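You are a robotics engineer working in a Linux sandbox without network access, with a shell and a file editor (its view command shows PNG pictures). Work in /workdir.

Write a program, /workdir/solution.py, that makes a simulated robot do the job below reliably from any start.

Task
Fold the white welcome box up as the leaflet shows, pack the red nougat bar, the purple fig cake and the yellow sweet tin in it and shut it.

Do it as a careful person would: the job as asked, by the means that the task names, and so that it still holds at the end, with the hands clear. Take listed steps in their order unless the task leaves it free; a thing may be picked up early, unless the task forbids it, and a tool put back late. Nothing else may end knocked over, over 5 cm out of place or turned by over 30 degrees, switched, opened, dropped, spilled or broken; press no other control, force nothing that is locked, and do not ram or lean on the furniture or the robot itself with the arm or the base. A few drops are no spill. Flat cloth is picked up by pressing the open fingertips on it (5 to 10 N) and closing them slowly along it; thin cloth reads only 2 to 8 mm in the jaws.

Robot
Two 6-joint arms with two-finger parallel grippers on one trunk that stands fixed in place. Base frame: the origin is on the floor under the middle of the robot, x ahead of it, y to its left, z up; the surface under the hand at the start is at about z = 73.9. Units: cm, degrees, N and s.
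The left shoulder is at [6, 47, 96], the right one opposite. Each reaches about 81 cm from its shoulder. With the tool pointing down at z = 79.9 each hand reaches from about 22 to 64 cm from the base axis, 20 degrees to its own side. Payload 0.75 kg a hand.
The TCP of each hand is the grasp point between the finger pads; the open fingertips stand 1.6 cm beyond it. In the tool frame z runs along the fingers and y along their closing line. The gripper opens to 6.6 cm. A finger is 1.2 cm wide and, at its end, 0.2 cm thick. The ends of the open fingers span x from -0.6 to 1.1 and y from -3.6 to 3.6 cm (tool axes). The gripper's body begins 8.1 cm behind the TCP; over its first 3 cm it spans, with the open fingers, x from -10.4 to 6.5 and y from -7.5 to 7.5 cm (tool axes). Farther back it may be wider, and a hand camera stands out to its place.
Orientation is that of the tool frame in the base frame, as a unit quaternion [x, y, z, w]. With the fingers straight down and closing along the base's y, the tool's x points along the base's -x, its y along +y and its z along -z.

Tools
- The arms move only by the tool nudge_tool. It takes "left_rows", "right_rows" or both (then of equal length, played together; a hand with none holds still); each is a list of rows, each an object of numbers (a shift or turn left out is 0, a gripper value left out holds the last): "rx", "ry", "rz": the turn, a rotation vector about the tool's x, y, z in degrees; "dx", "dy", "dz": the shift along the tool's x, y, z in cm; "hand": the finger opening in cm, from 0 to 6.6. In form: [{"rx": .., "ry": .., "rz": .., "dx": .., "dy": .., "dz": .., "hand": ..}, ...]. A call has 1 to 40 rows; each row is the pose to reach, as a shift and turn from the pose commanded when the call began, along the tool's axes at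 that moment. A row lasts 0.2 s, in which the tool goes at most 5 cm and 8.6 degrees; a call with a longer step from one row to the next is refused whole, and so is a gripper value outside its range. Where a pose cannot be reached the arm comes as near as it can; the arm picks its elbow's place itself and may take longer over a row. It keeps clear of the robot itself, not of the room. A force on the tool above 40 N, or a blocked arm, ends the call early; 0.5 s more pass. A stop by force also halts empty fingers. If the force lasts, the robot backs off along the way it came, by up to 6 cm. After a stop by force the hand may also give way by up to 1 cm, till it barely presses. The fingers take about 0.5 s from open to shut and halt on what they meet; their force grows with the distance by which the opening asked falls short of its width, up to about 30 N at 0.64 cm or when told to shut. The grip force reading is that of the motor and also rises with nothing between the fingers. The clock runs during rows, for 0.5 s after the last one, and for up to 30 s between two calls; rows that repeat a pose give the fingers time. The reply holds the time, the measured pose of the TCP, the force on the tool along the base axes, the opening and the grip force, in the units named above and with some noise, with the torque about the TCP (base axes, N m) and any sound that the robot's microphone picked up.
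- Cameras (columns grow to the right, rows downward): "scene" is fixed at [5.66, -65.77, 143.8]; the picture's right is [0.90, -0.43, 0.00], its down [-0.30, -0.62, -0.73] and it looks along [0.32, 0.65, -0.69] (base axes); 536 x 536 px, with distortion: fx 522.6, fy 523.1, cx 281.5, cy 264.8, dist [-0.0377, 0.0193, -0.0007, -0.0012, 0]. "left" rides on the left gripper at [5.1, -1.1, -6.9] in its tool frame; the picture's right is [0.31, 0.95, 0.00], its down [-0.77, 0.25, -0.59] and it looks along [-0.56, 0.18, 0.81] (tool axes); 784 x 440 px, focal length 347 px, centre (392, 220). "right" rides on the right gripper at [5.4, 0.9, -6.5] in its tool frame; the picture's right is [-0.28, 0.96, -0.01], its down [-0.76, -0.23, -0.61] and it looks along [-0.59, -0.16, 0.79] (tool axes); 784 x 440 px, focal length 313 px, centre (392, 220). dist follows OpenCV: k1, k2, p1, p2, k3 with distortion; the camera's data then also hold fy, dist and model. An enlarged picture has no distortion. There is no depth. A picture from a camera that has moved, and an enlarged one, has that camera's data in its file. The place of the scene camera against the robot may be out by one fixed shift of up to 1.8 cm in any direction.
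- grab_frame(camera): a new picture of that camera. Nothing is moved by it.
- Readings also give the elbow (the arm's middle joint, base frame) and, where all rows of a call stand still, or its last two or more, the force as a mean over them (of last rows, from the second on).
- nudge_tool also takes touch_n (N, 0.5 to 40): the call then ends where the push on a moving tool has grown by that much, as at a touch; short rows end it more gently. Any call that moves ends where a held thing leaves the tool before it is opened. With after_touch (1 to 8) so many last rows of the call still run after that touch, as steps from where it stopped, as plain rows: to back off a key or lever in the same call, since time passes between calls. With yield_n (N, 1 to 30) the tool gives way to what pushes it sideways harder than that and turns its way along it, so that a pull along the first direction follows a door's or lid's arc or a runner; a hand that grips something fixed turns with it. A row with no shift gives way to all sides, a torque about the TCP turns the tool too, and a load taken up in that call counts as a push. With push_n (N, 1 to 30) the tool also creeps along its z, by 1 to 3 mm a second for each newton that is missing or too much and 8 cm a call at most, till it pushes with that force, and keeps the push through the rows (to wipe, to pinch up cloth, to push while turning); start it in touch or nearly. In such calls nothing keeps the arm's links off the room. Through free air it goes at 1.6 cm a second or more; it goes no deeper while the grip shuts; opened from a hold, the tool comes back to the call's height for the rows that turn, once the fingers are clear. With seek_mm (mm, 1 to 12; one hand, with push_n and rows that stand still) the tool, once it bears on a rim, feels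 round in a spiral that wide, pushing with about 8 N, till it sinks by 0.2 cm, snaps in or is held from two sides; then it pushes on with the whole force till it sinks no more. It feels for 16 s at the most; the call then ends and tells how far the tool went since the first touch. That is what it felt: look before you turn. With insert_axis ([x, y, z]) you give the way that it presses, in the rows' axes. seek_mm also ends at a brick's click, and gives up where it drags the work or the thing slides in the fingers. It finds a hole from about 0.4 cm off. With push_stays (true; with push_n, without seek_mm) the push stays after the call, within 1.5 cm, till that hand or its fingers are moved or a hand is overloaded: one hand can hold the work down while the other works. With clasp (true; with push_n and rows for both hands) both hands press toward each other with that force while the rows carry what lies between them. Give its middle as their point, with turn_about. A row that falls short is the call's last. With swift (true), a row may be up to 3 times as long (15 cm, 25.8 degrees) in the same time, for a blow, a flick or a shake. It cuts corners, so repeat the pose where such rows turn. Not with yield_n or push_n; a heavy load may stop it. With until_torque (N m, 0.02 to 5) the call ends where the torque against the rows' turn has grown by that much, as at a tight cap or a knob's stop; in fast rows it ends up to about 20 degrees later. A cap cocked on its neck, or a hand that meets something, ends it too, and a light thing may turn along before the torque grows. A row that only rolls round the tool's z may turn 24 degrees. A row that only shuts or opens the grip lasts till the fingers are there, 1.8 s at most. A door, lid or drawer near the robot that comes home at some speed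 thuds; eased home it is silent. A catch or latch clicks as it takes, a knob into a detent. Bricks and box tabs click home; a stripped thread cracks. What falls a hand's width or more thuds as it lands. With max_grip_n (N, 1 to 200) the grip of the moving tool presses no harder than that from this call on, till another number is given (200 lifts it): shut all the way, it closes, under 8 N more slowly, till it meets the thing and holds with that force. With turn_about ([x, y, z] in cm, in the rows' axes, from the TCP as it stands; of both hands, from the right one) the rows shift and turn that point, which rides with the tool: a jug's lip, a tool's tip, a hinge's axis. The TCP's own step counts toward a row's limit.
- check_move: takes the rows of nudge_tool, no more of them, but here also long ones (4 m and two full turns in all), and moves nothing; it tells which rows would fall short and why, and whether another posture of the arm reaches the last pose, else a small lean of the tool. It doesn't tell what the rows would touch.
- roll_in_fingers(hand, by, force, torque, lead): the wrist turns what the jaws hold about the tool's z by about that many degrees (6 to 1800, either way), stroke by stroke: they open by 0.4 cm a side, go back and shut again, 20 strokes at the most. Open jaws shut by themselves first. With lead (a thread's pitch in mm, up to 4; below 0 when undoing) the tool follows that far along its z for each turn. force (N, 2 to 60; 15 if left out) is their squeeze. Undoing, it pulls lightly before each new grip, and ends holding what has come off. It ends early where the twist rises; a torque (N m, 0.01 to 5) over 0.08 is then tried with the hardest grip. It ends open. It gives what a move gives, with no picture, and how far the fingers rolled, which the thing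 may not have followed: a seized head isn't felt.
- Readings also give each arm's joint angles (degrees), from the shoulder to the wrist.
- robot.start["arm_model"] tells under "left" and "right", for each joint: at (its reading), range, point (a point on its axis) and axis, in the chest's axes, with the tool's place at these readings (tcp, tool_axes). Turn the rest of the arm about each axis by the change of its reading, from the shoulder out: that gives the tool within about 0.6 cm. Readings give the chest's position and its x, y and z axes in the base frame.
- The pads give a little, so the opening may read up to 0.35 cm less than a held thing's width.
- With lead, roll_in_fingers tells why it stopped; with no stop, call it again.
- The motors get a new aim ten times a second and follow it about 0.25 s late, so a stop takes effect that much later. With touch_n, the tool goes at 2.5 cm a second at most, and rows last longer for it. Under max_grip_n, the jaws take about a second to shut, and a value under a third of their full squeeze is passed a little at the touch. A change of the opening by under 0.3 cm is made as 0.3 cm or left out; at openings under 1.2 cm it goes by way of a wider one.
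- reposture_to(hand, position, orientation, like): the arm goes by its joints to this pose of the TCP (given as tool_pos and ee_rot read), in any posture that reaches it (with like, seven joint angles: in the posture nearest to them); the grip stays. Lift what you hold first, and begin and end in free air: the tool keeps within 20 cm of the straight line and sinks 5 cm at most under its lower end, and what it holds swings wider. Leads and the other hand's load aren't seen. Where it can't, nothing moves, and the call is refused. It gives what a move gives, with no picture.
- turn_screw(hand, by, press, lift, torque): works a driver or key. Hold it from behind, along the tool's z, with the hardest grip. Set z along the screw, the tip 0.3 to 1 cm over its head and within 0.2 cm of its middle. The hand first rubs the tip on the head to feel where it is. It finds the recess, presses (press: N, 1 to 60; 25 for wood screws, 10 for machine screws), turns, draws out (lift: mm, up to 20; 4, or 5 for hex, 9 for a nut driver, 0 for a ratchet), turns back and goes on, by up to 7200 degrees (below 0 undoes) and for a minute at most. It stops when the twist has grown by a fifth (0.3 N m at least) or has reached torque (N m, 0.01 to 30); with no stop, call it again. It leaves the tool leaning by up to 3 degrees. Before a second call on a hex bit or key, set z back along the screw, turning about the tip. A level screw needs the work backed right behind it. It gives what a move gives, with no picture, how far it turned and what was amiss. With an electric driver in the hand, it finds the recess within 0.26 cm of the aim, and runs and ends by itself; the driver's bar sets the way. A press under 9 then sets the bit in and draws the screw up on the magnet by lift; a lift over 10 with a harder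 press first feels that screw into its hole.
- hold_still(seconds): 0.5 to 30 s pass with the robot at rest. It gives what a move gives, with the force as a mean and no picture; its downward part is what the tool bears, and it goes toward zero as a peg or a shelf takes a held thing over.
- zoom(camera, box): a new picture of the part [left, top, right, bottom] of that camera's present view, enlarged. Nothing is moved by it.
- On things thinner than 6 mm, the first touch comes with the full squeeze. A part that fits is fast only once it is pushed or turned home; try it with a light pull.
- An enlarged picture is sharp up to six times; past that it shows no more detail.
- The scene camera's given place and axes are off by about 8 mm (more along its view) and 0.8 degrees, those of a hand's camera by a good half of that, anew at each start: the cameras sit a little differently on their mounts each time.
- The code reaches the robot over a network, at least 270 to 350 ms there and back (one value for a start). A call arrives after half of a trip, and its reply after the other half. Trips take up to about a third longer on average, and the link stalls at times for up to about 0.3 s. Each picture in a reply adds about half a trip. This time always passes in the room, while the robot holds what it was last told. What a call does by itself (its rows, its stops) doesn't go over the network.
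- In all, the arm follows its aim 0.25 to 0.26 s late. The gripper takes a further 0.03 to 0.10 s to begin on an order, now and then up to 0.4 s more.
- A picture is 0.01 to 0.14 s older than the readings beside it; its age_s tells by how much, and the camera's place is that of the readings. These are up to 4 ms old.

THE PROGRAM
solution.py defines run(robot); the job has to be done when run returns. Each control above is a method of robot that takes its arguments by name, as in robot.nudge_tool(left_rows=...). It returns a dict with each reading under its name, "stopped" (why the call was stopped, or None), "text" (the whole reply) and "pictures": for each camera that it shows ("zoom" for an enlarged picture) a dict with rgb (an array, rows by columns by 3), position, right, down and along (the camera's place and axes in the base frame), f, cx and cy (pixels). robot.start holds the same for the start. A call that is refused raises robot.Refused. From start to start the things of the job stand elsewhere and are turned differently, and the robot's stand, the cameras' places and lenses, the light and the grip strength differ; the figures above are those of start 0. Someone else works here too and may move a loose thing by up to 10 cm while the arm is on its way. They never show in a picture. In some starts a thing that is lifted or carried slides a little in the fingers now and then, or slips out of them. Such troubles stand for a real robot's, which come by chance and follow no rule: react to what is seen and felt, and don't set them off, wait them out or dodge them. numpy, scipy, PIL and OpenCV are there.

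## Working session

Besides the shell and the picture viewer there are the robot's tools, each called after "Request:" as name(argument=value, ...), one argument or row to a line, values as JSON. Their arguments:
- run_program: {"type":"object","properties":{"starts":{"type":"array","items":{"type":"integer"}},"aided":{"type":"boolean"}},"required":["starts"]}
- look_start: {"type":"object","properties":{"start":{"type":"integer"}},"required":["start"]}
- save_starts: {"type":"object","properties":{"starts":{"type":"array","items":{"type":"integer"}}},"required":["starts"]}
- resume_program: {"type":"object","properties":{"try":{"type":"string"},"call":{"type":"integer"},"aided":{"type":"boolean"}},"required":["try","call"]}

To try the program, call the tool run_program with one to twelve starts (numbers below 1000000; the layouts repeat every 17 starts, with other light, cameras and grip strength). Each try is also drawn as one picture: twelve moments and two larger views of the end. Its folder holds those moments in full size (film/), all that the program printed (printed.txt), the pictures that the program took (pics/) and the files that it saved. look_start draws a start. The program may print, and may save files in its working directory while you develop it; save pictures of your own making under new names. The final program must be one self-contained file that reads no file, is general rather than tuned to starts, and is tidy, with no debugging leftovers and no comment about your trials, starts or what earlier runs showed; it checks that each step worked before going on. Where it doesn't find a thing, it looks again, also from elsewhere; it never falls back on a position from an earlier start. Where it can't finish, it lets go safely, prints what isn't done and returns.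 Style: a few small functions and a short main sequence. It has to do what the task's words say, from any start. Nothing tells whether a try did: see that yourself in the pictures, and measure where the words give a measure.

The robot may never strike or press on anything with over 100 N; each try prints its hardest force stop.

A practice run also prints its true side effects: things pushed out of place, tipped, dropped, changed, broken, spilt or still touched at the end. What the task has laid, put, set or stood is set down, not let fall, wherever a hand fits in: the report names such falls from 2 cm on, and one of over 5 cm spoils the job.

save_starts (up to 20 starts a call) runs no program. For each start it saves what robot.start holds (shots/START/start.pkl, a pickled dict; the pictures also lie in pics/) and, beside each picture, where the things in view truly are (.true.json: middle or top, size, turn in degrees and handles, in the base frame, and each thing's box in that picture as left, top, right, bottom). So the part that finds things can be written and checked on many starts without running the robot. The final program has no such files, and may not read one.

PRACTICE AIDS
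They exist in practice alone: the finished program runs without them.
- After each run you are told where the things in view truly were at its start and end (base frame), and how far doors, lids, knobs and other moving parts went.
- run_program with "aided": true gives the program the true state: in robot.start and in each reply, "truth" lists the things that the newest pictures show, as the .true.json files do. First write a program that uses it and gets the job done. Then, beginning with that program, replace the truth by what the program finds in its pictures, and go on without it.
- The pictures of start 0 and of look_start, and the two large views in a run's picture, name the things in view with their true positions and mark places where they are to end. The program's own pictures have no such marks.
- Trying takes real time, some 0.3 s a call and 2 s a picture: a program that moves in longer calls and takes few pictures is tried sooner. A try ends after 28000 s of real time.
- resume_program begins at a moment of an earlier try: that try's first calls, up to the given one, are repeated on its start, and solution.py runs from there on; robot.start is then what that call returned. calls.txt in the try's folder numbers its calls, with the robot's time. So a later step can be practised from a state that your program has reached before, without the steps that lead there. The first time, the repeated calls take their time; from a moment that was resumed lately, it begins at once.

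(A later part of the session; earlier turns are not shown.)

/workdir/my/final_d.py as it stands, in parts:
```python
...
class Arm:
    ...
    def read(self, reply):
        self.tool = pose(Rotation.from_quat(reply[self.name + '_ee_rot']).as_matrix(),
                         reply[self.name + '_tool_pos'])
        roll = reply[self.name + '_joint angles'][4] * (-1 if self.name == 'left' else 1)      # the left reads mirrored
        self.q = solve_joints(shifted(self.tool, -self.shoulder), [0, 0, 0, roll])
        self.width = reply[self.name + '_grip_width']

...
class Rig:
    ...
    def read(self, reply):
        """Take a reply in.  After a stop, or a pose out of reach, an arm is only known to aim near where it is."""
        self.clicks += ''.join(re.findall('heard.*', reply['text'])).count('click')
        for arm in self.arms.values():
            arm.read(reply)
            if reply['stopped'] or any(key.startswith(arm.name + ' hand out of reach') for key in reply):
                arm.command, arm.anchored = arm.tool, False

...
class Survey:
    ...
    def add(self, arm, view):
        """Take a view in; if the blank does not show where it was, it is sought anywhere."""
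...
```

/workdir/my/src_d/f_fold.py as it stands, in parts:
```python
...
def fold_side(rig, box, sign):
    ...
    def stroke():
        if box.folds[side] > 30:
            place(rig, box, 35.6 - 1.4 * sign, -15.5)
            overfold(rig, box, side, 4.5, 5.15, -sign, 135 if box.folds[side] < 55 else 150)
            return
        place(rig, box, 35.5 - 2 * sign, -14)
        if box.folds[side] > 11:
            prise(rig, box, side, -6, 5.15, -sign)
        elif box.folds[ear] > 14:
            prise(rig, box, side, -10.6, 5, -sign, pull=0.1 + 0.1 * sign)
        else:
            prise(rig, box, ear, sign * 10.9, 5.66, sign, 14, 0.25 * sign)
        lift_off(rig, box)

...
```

```bash
cd /workdir; cat my/dry.py; cat my/sweep.py | head -60; ls shots | tr '\n' ' '
```

```text
"""dry.py FIRST LAST [CK]: kinematic dry run with clearances"""
import sys
exec(open('/workdir/my/env.py').read())
DRY=True
def boxes(w):
    B=[((-2.4,1.4),(-7.5,7.5),(8.9,11.3)),((-11,-2),(-3.2,3.2),(10.5,15)),((3.3,6.5),(-2.3,2.3),(7.4,11.5)),((-3,3.5),(-3.7,3.7),(11,24))]
    for s in np.arange(0,9,1.):
        for k in (-1,1): B.append(((-min(.55+.42*(s+.5),3.2),.55+.19*min(s+.5,5)),tuple(sorted((k*w/2,k*(w/2+min(.15+.445*(s+.5),2.7))))),(s,s+1)))
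    B=np.array(B,float); B[:,2]=-B[:,2,::-1]; return B
def pts(B): return np.concatenate([np.stack(np.meshgrid(*[np.linspace(a,b,2+int((b-a)/1.5)) for a,b in bb]),-1).reshape(-1,3) for bb in B])
def sdf(B,P):
    d=np.maximum(B[None,:,:,0]-P[:,None],P[:,None]-B[None,:,:,1]); return (norm(np.maximum(d,0),axis=2)+np.minimum(d.max(2),0)).min(1)
G=np.mgrid[-14:14:.5,-35:20:.5].reshape(2,-1).T+.01
PP={n:np.r_[np.c_[G[within_outline(PANELS[n][3],G)],np.zeros(within_outline(PANELS[n][3],G).sum())],EDGE_POINT[EDGE_PANEL==NAMES.index(n)]] for n in NAMES}
def links(a,q):
    p=chain(q)[1]+a.shoulder; return np.r_[np.linspace(p[1],p[2],10),np.linspace(p[2],p[3],12)]
Q={h:[] for h in HANDS}; BOX=[None]; TOT=[0]
_aim=Arm.aim_at
def aim_at(s,q,push): Q[s.name].append(q); return _aim(s,q,push)
Arm.aim_at=aim_at
def send(rig,rows,options={}):
    import inspect
    fr=[f for f in inspect.stack()[2:] if f.function not in('<module>','main','w','repeat','stroke')]
    box=next((f.frame.f_locals['box'] for f in inspect.stack() if isinstance(f.frame.f_locals.get('box'),Box)),None)
    n=len(next(iter(rows.values()))); TOT[0]+=n*.2+.9
    m=dict(ball=99,hands=99,table=99,plat=99,leaf=99,body=99,fing=99); who={}
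    for i in range(n):
        S={}
        for h,a in rig.arms.items():
            q=Q[h][i] if h in rows else a.goal; w=rows[h][i][1] if h in rows else a.grip
            T=a.tip_pose(q); B=boxes(max(w,0)); S[h]=(T,B,apply(T,pts(B)),links(a,q))
        (T1,B1,P1,L1),(T2,B2,P2,L2)=S.values()
        m['hands']=min(m['hands'],sdf(B1,apply(inv(T1),P2)).min(),sdf(B1,apply(inv(T1),L2)).min()-3.3,sdf(B2,apply(inv(T2),L1)).min()-3.3,norm(L1[:,None]-L2,axis=2).min()-6.6)
        for h in rows:
            T,B,P,L=S[h]; z0=box.T[2,3] if box else 74
            m['table']=min(m['table'],apply(T,pts(B[:4]))[:,2].min()-z0,L[:,2].min()-3.3-z0)
            m['plat']=min(m['plat'],np.maximum(P[:,0]-16.8,P[:,2]-87).min(),np.maximum(L[12:,0]-16,L[12:,2]-84).min()-3.3)
            A=np.r_[P,L+[3.3,0,0]]; m['leaf']=min(m['leaf'],np.max([50+(A[:,2]-z0)*.36-A[:,0],A[:,2]-z0-27,A[:,1]-12],0).min())
            m['ball']=min(m['ball'],np.max([46.5-P[:,0],6-P[:,1],P[:,2]-z0-7],0).min())
            if box:
                F=panel_frames(box.folds)
                for j,nm in enumerate(NAMES):
                    X=apply(inv(T)@box.T@F[j],PP[nm])
                    for k,bb in (('body',B[:4]),('fing',B[4:])):
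                        d=sdf(bb,X).min()
                        if k=='body': d=min(d,norm(apply(inv(T),L)[:,None]-X[::5],axis=2).min()-3.3)
                        if d<m[k]: m[k]=d; who[k]=nm
    o=' '.join(f"{k}={v:.1f}{who.get(k,'')}" for k,v in m.items() if v<(LIM if k!='fing' else .6 if fr and fr[0].function=='travel' else -99))
    for h in rows:
        a=rig.arms[h]; q=np.array(Q[h]); r=min(a.room(x) for x in q); pm=abs(q[:,4]).min()
        if r<8: o+=f' {h} room={r:.0f} {np.round(min(q,key=a.room))}'
        if pm<15: o+=f' {h} pitch={pm:.0f}'
        if '-q' in sys.argv: print(h,np.round(q[::3]).astype(int).tolist())
        a.q=a.goal; a.grip=rows[h][-1][1]; a.width=max(a.grip,.2); Q[h].clear()
    if o or '-v' in sys.argv: print('>'.join(f.function for f in fr[::-1]),''.join(h[0] for h in rows),n,o,[np.round(rig.arms[h].q).astype(int).tolist() for h in rows] if '-v' in sys.argv else '')
LIM=float(__import__("os").environ.get("LIM",2.2))
Rig.send=send; Rig.view=lambda s,c:None
log=lambda *a:print(*a) if 'STOP' in a[0] else None
def after(name,f):
    g=globals()[name]
    def w(rig,box,*a,**k):
        r=g(rig,box,*a,**k); f(rig,box,*a); return r
    globals()[name]=w
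track=lambda *a:True; likeliest=lambda *a:{}
after('prise',lambda r,b,n,*a:b.folds.update({n:23 if 'ear' in n else b.folds[n]+18 if 'side' in n else 36}))
after('overfold',lambda r,b,n,al,L,f,top,*a:b.folds.update({n:{106:56,135:64,140:81,150:77}.get(top,95)},**({'back ear'+n[-1]:5} if 'side' in n else {})))
after('tuck_ear',lambda r,b,h,n:b.folds.update({n:89}))
after('raise_front',lambda r,b:b.folds.update(front=47,top=22,inner=12))
after('roll_front',lambda r,b:b.folds.update(ROLLED))
after('press_tabs',lambda r,b,*a:setattr(r,'clicks',2))
after('tuck_flap',lambda r,b:b.folds.update(back=88,lid=94,flap=86))
after('leave_side',lambda r,b,h,*a:h=='left' and b.folds.update(back=max(35,b.folds['back'])))
rig=loadck(sys.argv[3] if len(sys.argv)>3 and sys.argv[3][0]!='-' else 'runs/063_start0/ck_cal.pkl')[0]; rig.clicks=0
first,last=map(int,sys.argv[1:3])
if first==0:
    Survey.add=lambda *a:True; find_fingertips=lambda v,b,a:a.tip
    for x,y in ((30,-1),(47,-24),(34,-10)):
        sv=Survey(rig); sv.moved_to(pose(p=[x,y,74])); print('tour',x,y); stand_by(rig,'left')
        for h in ('right','left'): sv.tour(h,9 if x==34 else 4)
    for l in LOOKOUTS: view_from(rig,'left',*l,74)
box=Box(pose(p=[34,-10,74]))
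for h in HANDS: stand_by(rig,h)
AT={s:pose(rot(z=30*i),[30+7*i,32,73.85]) for i,s in enumerate(SWEETS)}
find_sweet=lambda v,s,*a:AT[s]
def _moved(rig,sweet,goals): AT[sweet]=goals[0]
after('move_sweet',_moved)
for i in range(1,last+1):
    if i<first:
        box.folds.update([{'side+':77,'side-':77},{n:89 for n in NAMES if 'ear' in n},ROLLED,{'wing+':95,'wing-':95,'flap':56},{'back':35},{}][i-1]); box.T=pose(p=[37,-1,74] if i>4 else [35,-10,74])
    else: print('--',STEPS[i-1][0],round(TOT[0])); STEPS[i-1][1](rig,box)
print('time',TOT)
"""dry.py FIRST LAST [CK]: kinematic dry run with clearances"""
import sys
exec(open('/workdir/my/env.py').read())
DRY=True
def boxes(w):
    B=[((-2.4,1.4),(-7.5,7.5),(8.9,11.3)),((-11,-2),(-3.2,3.2),(10.5,15)),((3.3,6.5),(-2.3,2.3),(7.4,11.5)),((-3,3.5),(-3.7,3.7),(11,24))]
    for s in np.arange(0,9,1.):
        for k in (-1,1): B.append(((-min(.55+.42*(s+.5),3.2),.55+.19*min(s+.5,5)),tuple(sorted((k*w/2,k*(w/2+min(.15+.445*(s+.5),2.7))))),(s,s+1)))
    B=np.array(B,float); B[:,2]=-B[:,2,::-1]; return B
def pts(B): return np.concatenate([np.stack(np.meshgrid(*[np.linspace(a,b,2+int((b-a)/1.5)) for a,b in bb]),-1).reshape(-1,3) for bb in B])
def sdf(B,P):
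    d=np.maximum(B[None,:,:,0]-P[:,None],P[:,None]-B[None,:,:,1]); return (norm(np.maximum(d,0),axis=2)+np.minimum(d.max(2),0)).min(1)
G=np.mgrid[-14:14:.5,-35:20:.5].reshape(2,-1).T+.01
PP={n:np.r_[np.c_[G[within_outline(PANELS[n][3],G)],np.zeros(within_outline(PANELS[n][3],G).sum())],EDGE_POINT[EDGE_PANEL==NAMES.index(n)]] for n in NAMES}
def links(a,q):
    p=chain(q)[1]+a.shoulder; return np.r_[np.linspace(p[1],p[2],10),np.linspace(p[2],p[3],12)]
LOW=[];MID=[];BL=[];Q={h:[] for h in HANDS}; BOX=[None]; TOT=[0]
_aim=Arm.aim_at
def aim_at(s,q,push): Q[s.name].append(q); return _aim(s,q,push)
Arm.aim_at=aim_at
def send(rig,rows,options={}):
    import inspect
    fr=[f for f in inspect.stack()[2:] if f.function not in('<module>','main','w','repeat','stroke')]
    box=next((f.frame.f_locals['box'] for f in inspect.stack() if isinstance(f.frame.f_locals.get('box'),Box)),None)
    n=len(next(iter(rows.values()))); TOT[0]+=n*.2+.9
    m=dict(ball=99,hands=99,table=99,plat=99,leaf=99,body=99,fing=99); who={}
    for i in range(n):
        S={}
        for h,a in rig.arms.items():
            q=Q[h][i] if h in rows else a.goal; w=rows[h][i][1] if h in rows else a.grip
            T=a.tip_pose(q); B=boxes(max(w,0)); S[h]=(T,B,apply(T,pts(B)),links(a,q))
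        (T1,B1,P1,L1),(T2,B2,P2,L2)=S.values()
        if 0: m['hands']=min(m['hands'],sdf(B1,apply(inv(T1),P2)).min(),sdf(B1,apply(inv(T1),L2)).min()-3.3,sdf(B2,apply(inv(T2),L1)).min()-3.3,norm(L1[:,None]-L2,axis=2).min()-6.6)
        for h in rows:
            T,B,P,L=S[h]; z0=box.T[2,3] if box else 74
            m['table']=min(m['table'],apply(T,pts(B[:4]))[:,2].min()-z0,L[:,2].min()-3.3-z0)
            m['plat']=min(m['plat'],np.maximum(P[:,0]-16.8,P[:,2]-87).min(),np.maximum(L[12:,0]-16,L[12:,2]-84).min()-3.3)
            A=np.r_[P,L+[3.3,0,0]]; m['leaf']=min(m['leaf'],np.max([50+(A[:,2]-z0)*.36-A[:,0],A[:,2]-z0-27,A[:,1]-12],0).min())
            LOW.append(P[P[:,2]<z0+3.2][:,:2]); MID.append(P[P[:,2]<z0+7.5][:,:2])
            m['ball']=min(m['ball'],np.max([46.5-P[:,0],6-P[:,1],P[:,2]-z0-7],0).min())
            if box and i==0: BL.append(np.concatenate([apply(box.panel(nm),PP[nm][::7]) for nm in NAMES])[:,:2])
            if 0:
                F=panel_frames(box.folds)
                for j,nm in enumerate(NAMES):
                    X=apply(inv(T)@box.T@F[j],PP[nm])
                    for k,bb in (('body',B[:4]),('fing',B[4:])):
                        d=sdf(bb,X).min()
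                        if k=='body': d=min(d,norm(apply(inv(T),L)[:,None]-X[::5],axis=2).min()-3.3)
                        if d<m[k]: m[k]=d; who[k]=nm
    o=' '.join(f"{k}={v:.1f}{who.get(k,'')}" for k,v in m.items() if v<(LIM if k!='fing' else .6 if fr and fr[0].function=='travel' else -99))
    for h in rows:
        a=rig.arms[h]; q=np.array(Q[h]); r=min(a.room(x) for x in q); pm=abs(q[:,4]).min()
        if r<8: o+=f' {h} room={r:.0f} {np.round(min(q,key=a.room))}'
        if pm<15: o+=f' {h} pitch={pm:.0f}'
        if '-q' in sys.argv: print(h,np.round(q[::3]).astype(int).tolist())
        a.q=a.goal; a.grip=rows[h][-1][1]; a.width=max(a.grip,.2); Q[h].clear()
    if '-v' in sys.argv: print('>'.join(f.function for f in fr[::-1]),''.join(h[0] for h in rows),n,o,[np.round(rig.arms[h].q).astype(int).tolist() for h in rows] if '-v' in sys.argv else '')
LIM=float(__import__("os").environ.get("LIM",2.2))
Rig.send=send; Rig.view=lambda s,c:None
log=lambda *a:print(*a) if 'STOP' in a[0] else None
0 1 10 11 12 13 14 15 16 17 18 19 2 20 21 22 23 24 25 26 27 28 29 3 30 31 310 32 33 37 4 401 409 45 46 5 500 501 502 503 504 505 506 507 508 509 510 511 512 513 514 515 516 520 537 554 6 7 8 9 
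```

```bash
cd /workdir && sed -n 258,550p src/f_fold.py
```

```text
def tuck_ear(rig, box, hand, name):
    """Take an ear round its crease with one finger, the other behind the side, and nip the two together."""
    side = PANELS[name][0]
    C = box.crease(name, np.sign(PANELS[side][1][0]) * 11.4, {side: 86})

    def key(a, away=0):
        middle, down = rot(y=-a / 2) @ UP, [-0.27, -np.sign(C[2, 1]), 0]
        reach = 3.2 * sin(a / 2) - 1.2 - 0.15 * cos(a / 2) - away
        return Key(C @ pose(aim(down, -middle), reach * middle), 6.4 * cos(a / 2) + 0.2)

    rig.travel(hand, [key(-15, 1).T] + [key(a).T for a in (0, 60, 120, 180)], OPEN, box.level(9))
    rig.move(speed=1, rest=3, **{hand: [key(a) for a in np.linspace(-15, 164, 12)]})
    log('tuck', name, peek(rig, hand, name), rig.arms[hand].width, rig.reply[hand + '_grip_force'])  # DEV
    rig.move(speed=1.5, **{hand: [key(a) for a in np.linspace(164, 60, 6)] + [shifted(key(60, 0.5).T, 4 * UP)]})


def fold_ear(rig, box, name, x, y):
    """One hand pins the blank while the other tucks an ear in."""
    hand, helper, at, lean = ('left', 'right', -17, 0.2) if 'front' in name else ('right', 'left', 13, 0.3)

    def stroke():
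        place(rig, box, x, y)
        pin(rig, helper, pinning(box, helper, at, lean))
        tuck_ear(rig, box, hand, name)

    def tucked():
        look(rig, box, [helper, hand], angles(name, 0, 120))
        return box.folds[name] > 78

    repeat(rig, stroke, tucked, 4, 'an ear does not stay in')


def fold_ears(rig, box):
    for name, x, y in (('back ear-', 37, -13), ('front ear-', 37, -13), ('back ear+', 33.5, -9), ('front ear+', 33.5, -9)):
        fold_ear(rig, box, name, x, y)


def on_inner_wall(box, front, over, x, force, backed=True):
    """Key frame of the left hand with one fingertip on the inner wall and, if backed, the other behind the front wall."""
    def panel(front):
        top = min(0.8 * over, 84)
        return inv(box.T) @ box.panel('inner', {'front': front, 'top': top, 'inner': over - top})

    point, tilt = [x, np.interp(over, [120, 160], [17.6, 19]), -0.2], min(35, 0.8 * (160 - over)) if backed else 45
    behind = np.interp(over, [65, 100], [11.5, 9])      # that finger stays clear until it is well below the wall's top
    width = backed * min((behind - apply(panel(90), point)[1]) / cos(tilt), OPEN)
    R = aim([0, -sin(tilt), -cos(tilt)], [-1, 0, 0])
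    push = box.T[:3, :3] @ rot(x=min(front + over, 180)) @ UP
    return Key(box.T @ pose(R, apply(panel(front), point) + R[:, 1] * width / 2), width, force * push)


def raise_front(rig, box):
    """One hand lifts the box by a side; a finger of the other gets under the front wall, raises it and bends its top over."""
    C, R = box.crease('front', -5), rot(y=45) @ aim(-UP, [0, 1, 0])

    def under(a, radius=8.8):
        return C @ pose(R, rot(y=-a) @ [radius, 0, 0])

    steps = [(a, 0, 2) for a in (35, 50, 65, 80, 90)] + [(90, a, 5) for a in range(15, 76, 15)] + [(90, 45, 0), (65, 35, 0), (35, 25, 0)]
    keys = [on_inner_wall(box, front, over, -5, force, False) for front, over, force in steps]
    rig.travel('left', [under(2.5, 13), under(3), keys[9].T], 0, box.level(9))
    hold = take_side(rig, box, 'right', -1, 0.25, 2)
    rig.move(speed=1, right=shifted(hold, 4.5 * UP))
    rig.move(speed=1, left=[under(3, 9.7), under(15, 9), under(25)], right=[shifted(hold, 4.5 * UP)] * 2 + [hold])
    rig.move(speed=1.2, left=keys, right=[Key(hold, push=key.push * [-1, -1, 0] - 5 * UP) for key in keys])
    leave_side(rig, box, 'right')


def hold_sides(rig, box):
    """Lay the right fingers across the back ears and draw them down and together, which sets both sides upright."""
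    y = -2.6 - 2 * cos(box.folds['back ear+']) - 2 * cos(box.folds['back ear-'])
    closing = np.interp(min(box.folds['side+'], box.folds['side-']), [72, 79], [3.6, 2.6])
    keys = [Key(box.T @ pose(aim([0, cos(40), -sin(40)], UP), [0, y + t * (-2.1 - y), 4.4 - 1.2 * t]),
                OPEN - closing * t, -(3 + 15 * t) * UP) for t in np.linspace(0, 1, 10)]
    rig.travel('right', [shifted(keys[0].T, UP)], OPEN, box.level(9))
    rig.move(speed=0.3, right=keys)
    return keys[::-2]


def straighten_back_ears(rig, box):
    start, end = (box.T @ pose(aim([0, 0.2, -1], UP), [0, y, 1.3]) for y in (-13, -8.6))
    rig.travel('right', [start, end], OPEN, box.level(7))
    rig.move(speed=1, right=[end, end, start])


def press_tabs(rig, box, x=-1, meanwhile=None):
    """Press on the top of the front wall with the right hand; the left keeps away unless it has something to do meanwhile."""
    T = box.T @ pose(aim([0.25, 0.1, -1], [-0.3, 1, 0]), [x, 8.1, 5.4])
    above, aside = shifted(T, UP), shifted(T, [0, -12, 2])
    if not meanwhile:
        withdraw(rig, box, 'left', 32)
    rig.travel('right', [aside, T], 0, box.level(7))
    rig.move(speed=0.3, rest=3, right=[Key(above, speed=2)] + [Key(T, push=-force * UP) for force in range(0, 29, 2)])
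    st(rig, box, 'press')  # DEV
    if meanwhile:
        meanwhile()
        st(rig, box, 'let go')  # DEV
    rig.move(right=[Key(T, push=-12 * UP), T, above, aside])


def roll_front(rig, box):
    """Take the inner wall over the ears and down, squeeze the double wall shut and press its tabs into their slots."""
    def over(a):                                # the front wall must not bear on the ears while the inner one passes them
        return np.interp(a, [45, 80, 125, 160], [88, 85, 85, 89]), a, 5, min(3, (180 - a) / 20)

    def astride(y, z, grip, tilt=0):
        return Key(box.T @ pose(aim([0, -sin(tilt), -cos(tilt)], [-1, 0, 0]), [5, y, z]), grip)

    def work_tabs_in():
        for _ in range(3):
            if rig.clicks == clicks:
                rig.move(left=[astride(8.3, 0.7, 1.4)] * 5 + [astride(8.3, 0.7, 0)] * 7)
                st(rig, box, 'work')  # DEV
        rig.move(rest=5, options={'max_grip_n': 200}, left=astride(8.2, 1, 3))

    hook, clicks = max(box.folds['top'] + box.folds['inner'], 29), rig.clicks
    if hook < 70:                               # the front wall is raised by its hook, else from behind
        steps = np.linspace([box.folds['front'] - 10, hook - 5, 5, 0], over(1.35 * hook), 5)
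        keys = [on_inner_wall(box, *step) for step in [*steps, *map(over, np.linspace(1.35 * hook, 105, 8))]]
        keys.insert(0, Key(shifted(keys[0].T, [0, 2.5, 0]), keys[0].grip))
    else:
        keys = [astride(11, 4.7, OPEN, 35), astride(6, 5, OPEN, 35), on_inner_wall(box, 90, 105, 5, 0)]
    letting_go = hold_sides(rig, box)
    rig.travel('left', [key.T for key in keys[::3]] + [astride(8, 1, 0).T], keys[0].grip, box.level(12))
    rig.move(speed=1, left=keys)
    st(rig, box, 'roll')  # DEV
    rig.move(right=letting_go)                  # the sides must give, for the inner wall to pass between them
    st(rig, box, 'roll')  # DEV
    rig.move(speed=1, left=[on_inner_wall(box, *over(a)) for a in range(110, 161, 5)])
    st(rig, box, 'rolled')  # DEV
    if rig.arms['left'].lag[2] > 1.2:
        raise Stopped('the inner wall is caught')
    for _ in range(6):                          # rocking the hand walks the tabs along the floor
        rig.move(rest=3, left=[astride(8.3, 0.7, 0, tilt) for tilt in (-3, -3, 1, 6, 11, 11, 5, 0)])
        st(rig, box, 'squeeze')  # DEV
        if rig.arms['left'].width < 1:
            break
    rig.move(options={'max_grip_n': 8}, left=astride(8.3, 0.7, 0))
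    press_tabs(rig, box, -6, work_tabs_in)
    straighten_back_ears(rig, box)
    rig.move(left=astride(8.2, 8, 3))


ROLLED = dict.fromkeys(['front', 'top', 'inner', 'side+', 'side-', 'front ear+', 'front ear-'], 90)


def fold_front(rig, box):
    """Raise the front wall, roll the inner wall over the ears and press on it until its tabs have clicked."""
    clicks, flat = rig.clicks, {name: box.folds[name] for name in ROLLED}
    sprung = [{**flat, 'front': front, 'top': 0.6 * hook, 'inner': 0.4 * hook}
              for front in range(0, 66, 4) for hook in (range(26, 111, 12) if front > 35 else [0])]

    def locked():
        look(rig, box, HANDS, sprung + [ROLLED], angles('back ear+', 60, 100), angles('back ear-', 60, 100))
        return box.folds['front'] > 80 and rig.clicks > clicks

    def stroke():
        if box.folds['top'] + box.folds['inner'] < 45:
            place(rig, box, 36, -11)
            raise_front(rig, box)
            look(rig, box, HANDS, sprung)
        if box.folds['front'] > 80:
            press_tabs(rig, box)
        elif box.folds['front'] > 35:
            place(rig, box, 36.5, -4)
            roll_front(rig, box)

    repeat(rig, stroke, locked, 7, 'the front wall does not lock')
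    press_tabs(rig, box)
    box.folds.update(ROLLED)
    look(rig, box, HANDS)


def crease_lid_panel(rig, box, name, top, wanted):
    """Fold a wing or the flap in while the lid lies on the table and the left hand holds the box."""
    x, *crease = {'wing+': (32, -23, 4.43, -1), 'wing-': (40.5, -23, 4.43, 1), 'flap': (36, 0, 4.27, -1)}[name]

    def stroke():
        held = take_front(rig, box, x, -5)
        rig.move(speed=1, left=[held(8), held(0)])      # off the table, the box settles in the grip
        look(rig, box, ['right'])
        if box.folds[name] < 29:
            prise(rig, box, name, *crease, held=held)
            look(rig, box, ['right'], angles(name, 0, 54))
        if box.folds[name] >= 29:
            overfold(rig, box, name, *crease, top, 45 if top < 150 else 33)
        leave_front(rig)

    def folded():
        look(rig, box, HANDS, angles(name, 0, min(0.62 * top, 99)))
        return box.folds[name] >= wanted

    repeat(rig, stroke, folded, 6, 'the wings and the flap are not all folded in')


def crease_lid(rig, box):
    for name, top, wanted in (('wing+', 140, 65), ('flap', 106, 42), ('wing-', 130, 65), ('wing-', 176, 90), ('wing+', 176, 90)):
        crease_lid_panel(rig, box, name, top, wanted)


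def behind_lid(box, a, beyond=0.):
    """Key frame of the right hand with its fingertips on the outside of the lid, which has been turned by an angle."""
    back, along = min(0.72 * a, 90), np.interp(a, [70, 125], [13, 10.5]) + beyond
    point = apply(box.panel('lid', {'back': back, 'lid': a - back}), [0, -13.75 - along, -0.5])
    return Key(pose(box.T[:3, :3] @ aim([0, np.interp(a, [50, 100], [1, 1.6]), -1], UP), point), OPEN)


LID_PLACE = (37, -1)
RAISED = [{'back': back, 'lid': lid} for back in range(0, 52, 3) for lid in range(0, back + 4, 3)]
AJAR = [{'back': back, 'lid': lid} for back in range(48, 89, 5) for lid in range(20, back, 5)]


def fetch(rig, box):
    """Slide the box by its front wall to where both hands reach the lid."""
    take_front(rig, box, *LID_PLACE)
    leave_front(rig)
    look(rig, box, HANDS)


def raise_lid(rig, box):
    """Tip the box sideways so that the right hand gets under the lid, and bend the back wall and the lid up."""
    def stroke():
        fetch(rig, box)
        T, edge = take_side(rig, box, 'left', -1, 0.65, 0.9), box.T @ pose(p=[8.3, 0, 0])
        tipped = edge @ pose(rot(y=20)) @ inv(edge) @ T
        rig.travel('right', [behind_lid(box, 4, 8).T] + [behind_lid(box, a).T for a in (5, 60, 115)], OPEN, box.level(8))
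        rig.move(speed=1, left=tipped)
        rig.move(speed=1, right=[behind_lid(box, 4, 2), behind_lid(box, 16)],
                 left=[tipped, Key(shifted(T, -0.4 * UP), 0, -15 * UP)])
        rig.move(right=[behind_lid(box, a) for a in range(25, 116, 15)])
        log('lid up', peek(rig, 'left', 'back', 'lid'))  # DEV
        rig.move(right=[behind_lid(box, a) for a in range(100, 24, -15)] + [behind_lid(box, 25, 12)])
        leave_side(rig, box, 'left')

    def raised():
        look(rig, box, HANDS, RAISED)
        return box.folds['back'] + box.folds['lid'] > 27

    repeat(rig, stroke, raised, 3, 'the back wall and the lid are not raised')


def over_flap(box, lid, flap, down=0., inward=0.):
    """Key frame of the left hand with one fingertip on the lid and the other on its flap."""
    folds = {'back': 90, 'lid': lid, 'flap': flap}
    a, b = apply(box.panel('lid', folds), [0, -26.7, -HALF]), apply(box.panel('flap', folds), [0, -33.25, -HALF])
    x, y = box.T[:3, 0], box.T[:3, 1]
    return Key(pose(aim(np.cross(b - a, x), -x), (a + b) / 2), norm(b - a) - inward / 15, -down * UP - inward * y)


def tuck_flap(rig, box):
    """The right hand backs the box while the left bends the flap in behind the front wall and presses the lid down."""
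    backing = box.T @ pose(aim([0, 0.85, -1], UP), [0, -9.4, 3.6])
    on_top = box.T @ pose(aim([0, 0.08, -1], [-1, 0, 0]), [0, 6.8, 5.5])
    steps = ((69, 60, 3, 0), (69, 75, 3, 2), (70, 90, 3, 3), (71, 107, 3, 3), (78, 107, 4, 3))
    rig.travel('left', [over_flap(box, *a).T for a in ((60, 45), (69, 45), (78, 105), (90, 40))], OPEN, box.level(15))
    rig.move(speed=0.4, left=over_flap(box, 69, 48, 3))
    rig.move(right=[shifted(rig.arms['right'].target, [0, -2, 1.5]), shifted(backing, [0, -2, 4]),
                    shifted(backing, [0, -1.5, 0]), Key(backing, speed=0.5)])
    log('backed', peek(rig, 'left', 'back', 'lid', 'flap', 'wing+', 'wing-'))  # DEV
    rig.move(speed=0.6, left=[over_flap(box, *step) for step in steps],
             right=[Key(backing, push=0.7 * step[3] * box.T[:3, 1]) for step in steps])
    log('tucked', peek(rig, 'left', 'back', 'lid', 'flap', 'wing+', 'wing-'))  # DEV
    rig.move(speed=0.5, right=backing,
             left=[over_flap(box, 79, 80, 4), over_flap(box, 83, 45, 6), Key(on_top, 5.4, -8 * UP), Key(on_top, 5.4, -14 * UP)])
    log('pressed', peek(rig, 'left', 'back', 'lid', 'flap', 'wing+', 'wing-'))  # DEV
    rig.move(speed=0.5, left=[on_top, shifted(on_top, 4 * UP)], right=shifted(backing, [0, -2, 2]))


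def shut_lid(rig, box):
    """Bring the lid over, which slides its wings in between the sides, and tuck its flap in."""
    def stroke():
        start = box.folds['back'] + box.folds['lid'] - 12
        keys = [behind_lid(box, a) for a in np.linspace(start, max(start, 130), 8)]
        if start < 110:
            take_side(rig, box, 'left', 3, 0.85, 2.9)
        rig.travel('right', [behind_lid(box, start, 8 * (start < 70)).T] + [key.T for key in keys], OPEN, box.level(8))
        rig.move(right=keys)
        if start < 110:
            leave_side(rig, box, 'left', 12)
        rig.move(speed=1, right=[behind_lid(box, a) for a in (140, 150, 158)])
        log('leaning', peek(rig, 'left', 'back', 'lid', 'flap', 'wing+', 'wing-'), (rig.arms['right'].tip_pose() - rig.arms['right'].target)[:3, 3])  # DEV
        if rig.arms['right'].lag[2] > 1.5:
            raise Stopped('the lid is caught')
        tuck_flap(rig, box)

    def shut():
        look(rig, box, HANDS, RAISED + AJAR + [{'back': 88, 'lid': 94, 'flap': 86}])
        return box.folds['back'] + box.folds['lid'] > 177

    look(rig, box, HANDS, RAISED)
    if norm(box.T[:2, 3] - LID_PLACE) > 4:
        fetch(rig, box)
    repeat(rig, stroke, shut, 3, 'the lid does not stay shut')
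```

```bash
cd /workdir && cat src/c_box.py; python3 - <<'E'
import json,glob
seen=set()
for f in sorted(glob.glob('shots/*/pics/*scene*.true.json')+glob.glob('shots/*/*scene*.true.json'), key=lambda f:int(f.split('/')[1])%17):
    d=json.load(open(f))
    L=d if isinstance(d,list) else d.get('things',d)
    for t in L:
        if 'leaflet' in t.get('name',''):
            k=tuple(t['middle'][:2])
            if k not in seen:
                seen.add(k); print(int(f.split('/')[1])%17,f.split('/')[1],{a:b for a,b in t.items() if a not in('name','box')})
E
```

```text
# ---------------------------------------------------------------- the box
# Box frame: origin in the middle of the floor's card, y toward the front wall, z up.
# A name that ends in + or - tells on which side of x = 0 the panel lies.

HALF = 0.15                                     # half the thickness of the card


def cutting_pattern():
    """For each panel of the flat blank: its parent, a point on its crease, the crease's axis, its outline."""
    def both(half):
        return half + [(-x, y) for x, y in half[::-1]]

    panels = {
        'floor': (None, None, None, both([(8.15, -8.65), (8.15, 8.65)])),
        'front': ('floor', (0, 8.65), (1, 0), both([(8.17, 8.65), (8.32, 9.2), (8.32, 13.76)])),
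        'top': ('front', (0, 13.76), (1, 0), both([(7.9, 13.76), (7.86, 14.45)])),
        'inner': ('top', (0, 14.45), (1, 0), both([(7.86, 14.45), (7.55, 19.23), (6.2, 19.23), (6.03, 19.54),
                                                   (2.92, 19.54), (2.76, 19.23)])),
        'back': ('floor', (0, -8.65), (-1, 0), both([(8.2, -13.75), (8.2, -8.65)])),
        'lid': ('back', (0, -13.75), (-1, 0), both([(7.87, -30.05), (7.87, -13.75)])),
        'flap': ('lid', (0, -30.05), (-1, 0), both([(6.13, -34.32), (7.31, -30.05)]))}
    outlines = {
        'side': [(8.15, -8.33), (13.3, -8.33), (13.3, 8.33), (8.15, 8.33)],
        'front ear': [(13.1, 8.33), (13.1, 12.3), (12.1, 14.29), (8.52, 14.29), (8.52, 8.33)],
        'back ear': [(8.53, -8.33), (8.53, -13.99), (12.12, -13.99), (13.12, -11.98), (13.12, -8.33)],
        'wing': [(7.68, -29.3), (7.91, -29.27), (12.11, -27.62), (12.11, -18.94), (11.33, -17.29),
                 (10.44, -16.01), (9.52, -15.02), (8.65, -14.43), (7.68, -14.29)]}
    for s, n in ((1, '+'), (-1, '-')):
        creases = {'side': ('floor', (s * 8.15, 0), (0, -s)), 'front ear': ('side' + n, (0, 8.33), (1, 0)),
                   'back ear': ('side' + n, (0, -8.33), (-1, 0)), 'wing': ('lid', (s * 7.68, 0), (0, -s))}
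        for name, outline in outlines.items():
            panels[name + n] = (*creases[name], [(s * x, y) for x, y in outline][::s])
    return panels


PANELS = cutting_pattern()
NAMES = list(PANELS)
SLOTS = [[(x - 1.84, 7.82), (x - 1.84, 8.29), (x + 1.84, 8.29), (x + 1.84, 7.82)] for x in (-4.5, 4.5)]


def panel_frames(folds):
    """The poses that take each panel from the flat blank to its place, given the creases' angles."""
    frames = {'floor': np.eye(4)}
    for name, (parent, point, axis, _) in list(PANELS.items())[1:]:
        R, p = rot(*folds.get(name, 0) * np.array(axis)), np.array([*point, 0.])
        frames[name] = frames[parent] @ pose(R, p - R @ p)
    return np.array([frames[name] for name in NAMES])


def within_outline(outline, points):
    A = np.array(outline)
    B, x, y = np.roll(A, -1, 0), points[:, :1], points[:, 1:2]
    slope = (B[:, 0] - A[:, 0]) / (B[:, 1] - A[:, 1] + 1e-12)
    return (((A[:, 1] > y) != (B[:, 1] > y)) & (x < A[:, 0] + slope * (y - A[:, 1]))).sum(1) % 2 == 1


def panel_edges(spacing=0.3):
    """Points on the edges of both faces: their panels, whether on a crease, places, tangents and outward normals."""
    found = []
    loops = [(i, PANELS[name][3]) for i, name in enumerate(NAMES)] + [(0, slot) for slot in SLOTS]
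    for panel, loop in loops:
        for a, b in zip(np.array(loop), np.roll(loop, -1, 0)):
            n, (tx, ty) = round(norm(b - a) / spacing), unit(b - a)
            points = a + np.outer((np.arange(n) + 0.5) / max(n, 1), b - a)
            beyond = points + 0.08 * np.array([ty, -tx])
            creased = np.any([within_outline(p[3], beyond) for p in PANELS.values()], 0) & (loop not in SLOTS)
            found += [(panel, creased[i], *points[i], z, tx, ty, 0, ty, -tx, 0)
                      for i in range(n) for z in (HALF, -HALF) if i % 2 or not creased[i]]
    found = np.array(found)
    return found[:, 0].astype(int), found[:, 1] > 0, found[:, 2:5], found[:, 5:8], found[:, 8:]


EDGE_PANEL, EDGE_CREASED, EDGE_POINT, EDGE_TANGENT, EDGE_NORMAL = panel_edges()


def edge_points(frames, which=slice(None), offset=0):
    F = frames[EDGE_PANEL[which]]
    return np.einsum('nij,nj->ni', F[:, :3, :3], EDGE_POINT[which] + offset) + F[:, :3, 3]


def edges_in_sight(frames, eye):
    """Indices of the edge points that face the eye and that no panel hides; a crease counts only on the box's outline."""
    points = edge_points(frames, offset=0.4 * EDGE_CREASED[:, None] * EDGE_NORMAL)
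    facing = np.sum(frames[EDGE_PANEL, :3, 2] * (eye - points), 1) * np.sign(EDGE_POINT[:, 2])
    which = np.flatnonzero(facing > 0.1 * norm(eye - points, axis=1))
    for i, name in enumerate(NAMES):
        for z in (HALF, -HALF):
            p, e = apply(inv(frames[i]), points[which]), apply(inv(frames[i]), eye)
            t = (z - p[:, 2]) / (e[2] - p[:, 2] + 1e-9)
            k = np.flatnonzero(((t > 0.002) | EDGE_CREASED[which]) & (t < 1) & (EDGE_PANEL[which] != i))
            which = np.delete(which, k[within_outline(PANELS[name][3], p[k] + t[k, None] * (e - p[k]))])
    return which


class Box:
    """Where the box is believed to be and how far its creases are folded."""

    def __init__(self, T):
        self.T, self.folds = T, dict.fromkeys(NAMES[1:], 0.)

    def level(self, z):
        return self.T[2, 3] + z

    def panel(self, name, folds={}):
        return self.T @ panel_frames({**self.folds, **folds})[NAMES.index(name)]

    def crease(self, name, along, folds={}):
        """A frame on a panel's crease, x pointing along the panel as it lay flat."""
        parent, point, (x, y), _ = PANELS[name]
        return self.panel(parent, folds) @ pose(rot(z=atan2(x, -y)), [*(point + along * np.abs([x, y])), 0])

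Traceback (most recent call last):
  File "<stdin>", line 8, in <module>
KeyError: 'middle'
```

```bash
cd /workdir && python3 - <<'E'
import json,glob
seen=set()
for f in sorted(glob.glob('shots/*/pics/*.true.json')+glob.glob('shots/*/*.true.json'), key=lambda f:(int(f.split('/')[1])%17,int(f.split('/')[1]))):
    d=json.load(open(f))
    L=d if isinstance(d,list) else d.get('things',d)
    for t in L:
        if 'leaflet' in t.get('name',''):
            v=[b for a,b in t.items() if a!='name']
            k=tuple(v[0][:2])
            if k not in seen:
                seen.add(k); print(int(f.split('/')[1])%17,f.split('/')[1],{a:b for a,b in t.items() if a not in('name',) and 'box' not in a})
E
cat my/env.py | head -20; LIM=3 python3 my/dry.py 1 2 runs/078_start212/ck_0.pkl | cut -c1-150 | awk '!s[$0]++' | head -60
```

```text
0 0 {'centre': [64.1, -22.2, 87.2], 'size': [42.0, 19.3, 26.5], 'yaw': -98.0, 'tilt': 0, 'foot_top_z': [73.9, 100.4]}
3 37 {'centre': [59.2, -30.4, 87.7], 'size': [42.0, 19.3, 26.5], 'yaw': -93.0, 'tilt': 0, 'foot_top_z': [74.5, 101.0]}
6 23 {'centre': [66.3, -13.3, 87.9], 'size': [42.0, 19.3, 26.5], 'yaw': -86.0, 'tilt': 0, 'foot_top_z': [74.7, 101.2]}
10 554 {'centre': [54.4, -41.0, 87.0], 'size': [42.0, 19.3, 26.5], 'yaw': -139.0, 'tilt': 0, 'foot_top_z': [73.8, 100.3]}
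12 12 {'centre': [63.9, -41.5, 86.6], 'size': [42.0, 19.3, 26.5], 'yaw': -84.0, 'tilt': 0, 'foot_top_z': [73.3, 99.9]}
import glob as _g
exec(compile(''.join(open(f).read() for f in sorted(_g.glob('/workdir/src/*.py')))+open('/workdir/my/dev.py').read(),'/workdir/solution.py','exec'))
log=print
import json
from PIL import Image
def loadpic(f):
    c=json.load(open(f[:-4]+'.json')); c={k:(np.array(v) if isinstance(v,list) else v) for k,v in c.items()}; c['rgb']=np.array(Image.open(f).convert('RGB')); return c
class _S: pass
SPY=_S()
def loadck(f): return _U(open(f,'rb')).load()[2]
def loadviews(d):
    """(call, hand, picture, camera pose) of a run"""
    pics={}
    for f in sorted(_g.glob(d+'/pics/*.json')):
        c=json.load(open(f)); pics.setdefault(tuple(np.round(c['position'],2)),[]).append(f[:-5]+'.png')
    for k in pics: pics[k]=[f for f in pics[k] if '/000_' not in f]
    out=[]
    for l in open(d+'/views.txt'):
        w=l.split(); v=np.array(w[2:],float); fs=pics.get(tuple(np.round(v[1:4],2)))
        if fs: out.append((int(w[0]),w[1],fs.pop(0),np.r_[v[4:].reshape(3,4),[[0,0,0,1]]]))
-- fold the sides up 6
fold_sides>fold_side>prise r 16 table=1.7 body=1.7floor 
fold_sides>fold_side>prise r 24 table=1.7 body=1.7floor 
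fold_sides>fold_side>prise>travel r 10 leaf=2.0 
fold_sides>fold_side>prise r 7 leaf=1.4 
fold_sides>fold_side>prise r 24 table=2.0 leaf=1.7 body=1.9floor 
fold_sides>fold_side>prise r 30 table=2.0 leaf=2.2 body=1.9floor 
fold_sides>fold_side>lift_off r 9 leaf=2.6 
fold_sides>fold_side>prise>travel r 11 leaf=2.1 
fold_sides>fold_side>prise r 21 table=2.0 leaf=1.8 body=2.0floor 
fold_sides>fold_side>prise r 28 table=2.0 leaf=2.2 body=2.0floor 
fold_sides>fold_side>overfold>travel r 13 leaf=2.9 fing=0.5side+ 
fold_sides>fold_side>overfold r 6 leaf=2.6 
fold_sides>fold_side>overfold r 21 table=1.7 leaf=2.9 body=1.7floor 
fold_sides>fold_side>overfold r 19 table=1.7 leaf=2.9 body=1.7floor 
fold_sides>fold_side>overfold>travel r 13 fing=0.5side+ 
fold_sides>fold_side>overfold r 6 body=2.9side+ 
fold_sides>fold_side>overfold r 21 table=2.2 plat=2.6 body=2.2floor 
fold_sides>fold_side>overfold r 18 table=2.1 plat=2.6 body=2.2floor 
fold_sides>fold_side>lift_off>pin l 6 body=3.0front ear+ 
fold_sides>fold_side>lift_off l 4 body=3.0front ear+ 
fold_sides>fold_side>prise>travel r 10 plat=2.6 
fold_sides>fold_side>prise r 7 plat=2.4 
fold_sides>fold_side>prise r 16 table=2.0 plat=2.7 body=1.9floor 
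fold_sides>fold_side>prise r 24 table=2.0 plat=2.7 body=1.9floor 
fold_sides>fold_side>lift_off r 9 plat=2.6 
fold_sides>fold_side>prise>travel r 11 plat=2.7 
fold_sides>fold_side>prise r 16 table=2.0 plat=2.8 body=2.0floor 
fold_sides>fold_side>prise r 24 table=2.0 plat=2.7 body=2.0floor 
fold_sides>fold_side>lift_off r 9 plat=2.7 
fold_sides>fold_side>overfold>travel r 13 fing=0.5side- 
fold_sides>fold_side>overfold r 21 table=1.7 body=1.7floor 
fold_sides>fold_side>overfold r 19 table=1.7 body=1.7floor 
fold_sides>fold_side>overfold r 6 body=2.9side- 
fold_sides>fold_side>overfold r 21 table=2.2 body=1.0side+ 
fold_sides>fold_side>overfold r 18 table=2.1 body=1.0side+ right room=8 [ 42.  62.  55.  32.  98. -55.] 
-- fold the ears in 320
fold_ears>fold_ear>pin l 6 ball=2.8 
fold_ears>fold_ear>tuck_ear>travel r 20 plat=2.1 fing=0.2side- 
fold_ears>fold_ear>tuck_ear>travel l 20 plat=2.1 fing=0.2side- 
fold_ears>fold_ear>place>slide>pin r 6 body=2.7back ear- 
fold_ears>fold_ear>place>slide r 9 body=2.2back ear- 
fold_ears>fold_ear>place>slide>look>withdraw>travel r 11 hands=2.8 
fold_ears>fold_ear>tuck_ear>travel r 29 leaf=1.6 fing=0.2side+ right pitch=2 
fold_ears>fold_ear>tuck_ear r 26 leaf=2.6 
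fold_ears>fold_ear>tucked>look>withdraw>travel r 24  right pitch=2 
fold_ears>fold_ear>tuck_ear>travel l 20 ball=0.2 leaf=1.6 fing=0.2side+ 
fold_ears>fold_ear>tuck_ear l 26 ball=0.3 leaf=2.6 
fold_ears>fold_ear>tuck_ear l 15 ball=1.6 
time [441.70000000000005]
```

```bash
cd /workdir; cp src/f_fold.py /tmp/f_fold.bak
for d in 4 7; do python3 - <<E
s=open('/tmp/f_fold.bak').read()
s=s.replace("35.6 - 1.4 * sign, -15.5","35.6 - 1.4 * sign, -15.5+$d").replace("35.5 - 2 * sign, -14","35.5 - 2 * sign, -14+$d").replace("37, -13)","37, -13+$d)")
open('src/f_fold.py','w').write(s)
E
echo "=== $d"; LIM=1.5 python3 my/dry.py 1 2 runs/078_start212/ck_0.pkl 2>&1| cut -c1-150 | awk '!s[$0]++' | head -40; done; cp /tmp/f_fold.bak src/f_fold.py
```

```text
=== 4
-- fold the sides up 6
fold_sides>fold_side>prise r 7 leaf=0.9 
fold_sides>fold_side>prise r 21 leaf=1.2 
fold_sides>fold_side>prise r 21 leaf=1.3 
fold_sides>fold_side>overfold>travel r 13 fing=0.5side+ 
fold_sides>fold_side>lift_off>pin>travel l 16 ball=1.5 
fold_sides>fold_side>overfold>travel r 13 fing=0.5side- 
fold_sides>fold_side>overfold r 21  right room=3 [ 46.  67.  45.  34. 100. -50.] 
fold_sides>fold_side>overfold r 19  right room=3 [ 46.  67.  45.  34. 100. -50.] 
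   !! STOPPED 
    repeat(rig, stroke, stands, 14, 'a side does not stand up')
            ^^^^^^^^^^^^^^^^^^^^^^^^^^^^^^^^^^^^^^^^^^^^^^^^^^^
  File "/workdir/my/d Stopped('the right arm cannot reach a pose')
fold_sides>fold_side>let_go l 10  left room=2 [-23.  -5.  63.   0. 124.  18.] 
Traceback (most recent call last):
  File "/workdir/my/dry.py", line 90, in <module>
    else: print('--',STEPS[i-1][0],round(TOT[0])); STEPS[i-1][1](rig,box)
                                                   ~~~~~~~~~~~~~^^^^^^^^^
  File "/workdir/solution.py", line 1043, in fold_sides
    rig.move(speed=1.5, **{hand: [key(a) for a in np.linspace(164, 60, 6)] + [shifted(key(60, 0.5).T, 4 * UP)]})
        ^^^^^^^^^^^^^^^^^^^^^^^^^
  File "/workdir/solution.py", line 1038, in fold_side
    reach = 3.2 * sin(a / 2) - 1.2 - 0.15 * cos(a / 2) - away
    ^^^^^^^^^^^^^^^^^^^^^^^^^^^^^^^^^^^^^^^^^^^^^^^^^^^^^^^
  File "/workdir/solution.py", line 838, in repeat
Failed: a side does not stand up
=== 7
-- fold the sides up 6
fold_sides>fold_side>prise r 16  right room=4 [  55.   66.   49.  -36.  101. -128.] 
fold_sides>fold_side>prise r 24  right room=4 [  55.   66.   47.  -36.  103. -129.] 
fold_sides>fold_side>prise r 7 leaf=1.4 
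fold_sides>fold_side>overfold>travel r 13 fing=0.5side+ 
fold_sides>fold_side>lift_off>pin>travel l 16 ball=1.5 
fold_sides>fold_side>lift_off>pin l 6 ball=1.5 
fold_sides>fold_side>overfold>travel r 13 fing=0.5side- 
   !! STOPPED 
    repeat(rig, stroke, stands, 14, 'a side does not stand up')
            ^^^^^^^^^^^^^^^^^^^^^^^^^^^^^^^^^^^^^^^^^^^^^^^^^^^
  File "/workdir/my/d Stopped('the right arm cannot reach a pose')
fold_sides>fold_side>let_go l 10  left room=2 [-23.  -5.  63.   0. 124.  18.] 
Traceback (most recent call last):
  File "/workdir/my/dry.py", line 90, in <module>
    else: print('--',STEPS[i-1][0],round(TOT[0])); STEPS[i-1][1](rig,box)
                                                   ~~~~~~~~~~~~~^^^^^^^^^
  File "/workdir/solution.py", line 1043, in fold_sides
    rig.move(speed=1.5, **{hand: [key(a) for a in np.linspace(164, 60, 6)] + [shifted(key(60, 0.5).T, 4 * UP)]})
        ^^^^^^^^^^^^^^^^^^^^^^^^^
  File "/workdir/solution.py", line 1038, in fold_side
    reach = 3.2 * sin(a / 2) - 1.2 - 0.15 * cos(a / 2) - away
    ^^^^^^^^^^^^^^^^^^^^^^^^^^^^^^^^^^^^^^^^^^^^^^^^^^^^^^^
  File "/workdir/solution.py", line 838, in repeat
Failed: a side does not stand up
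```

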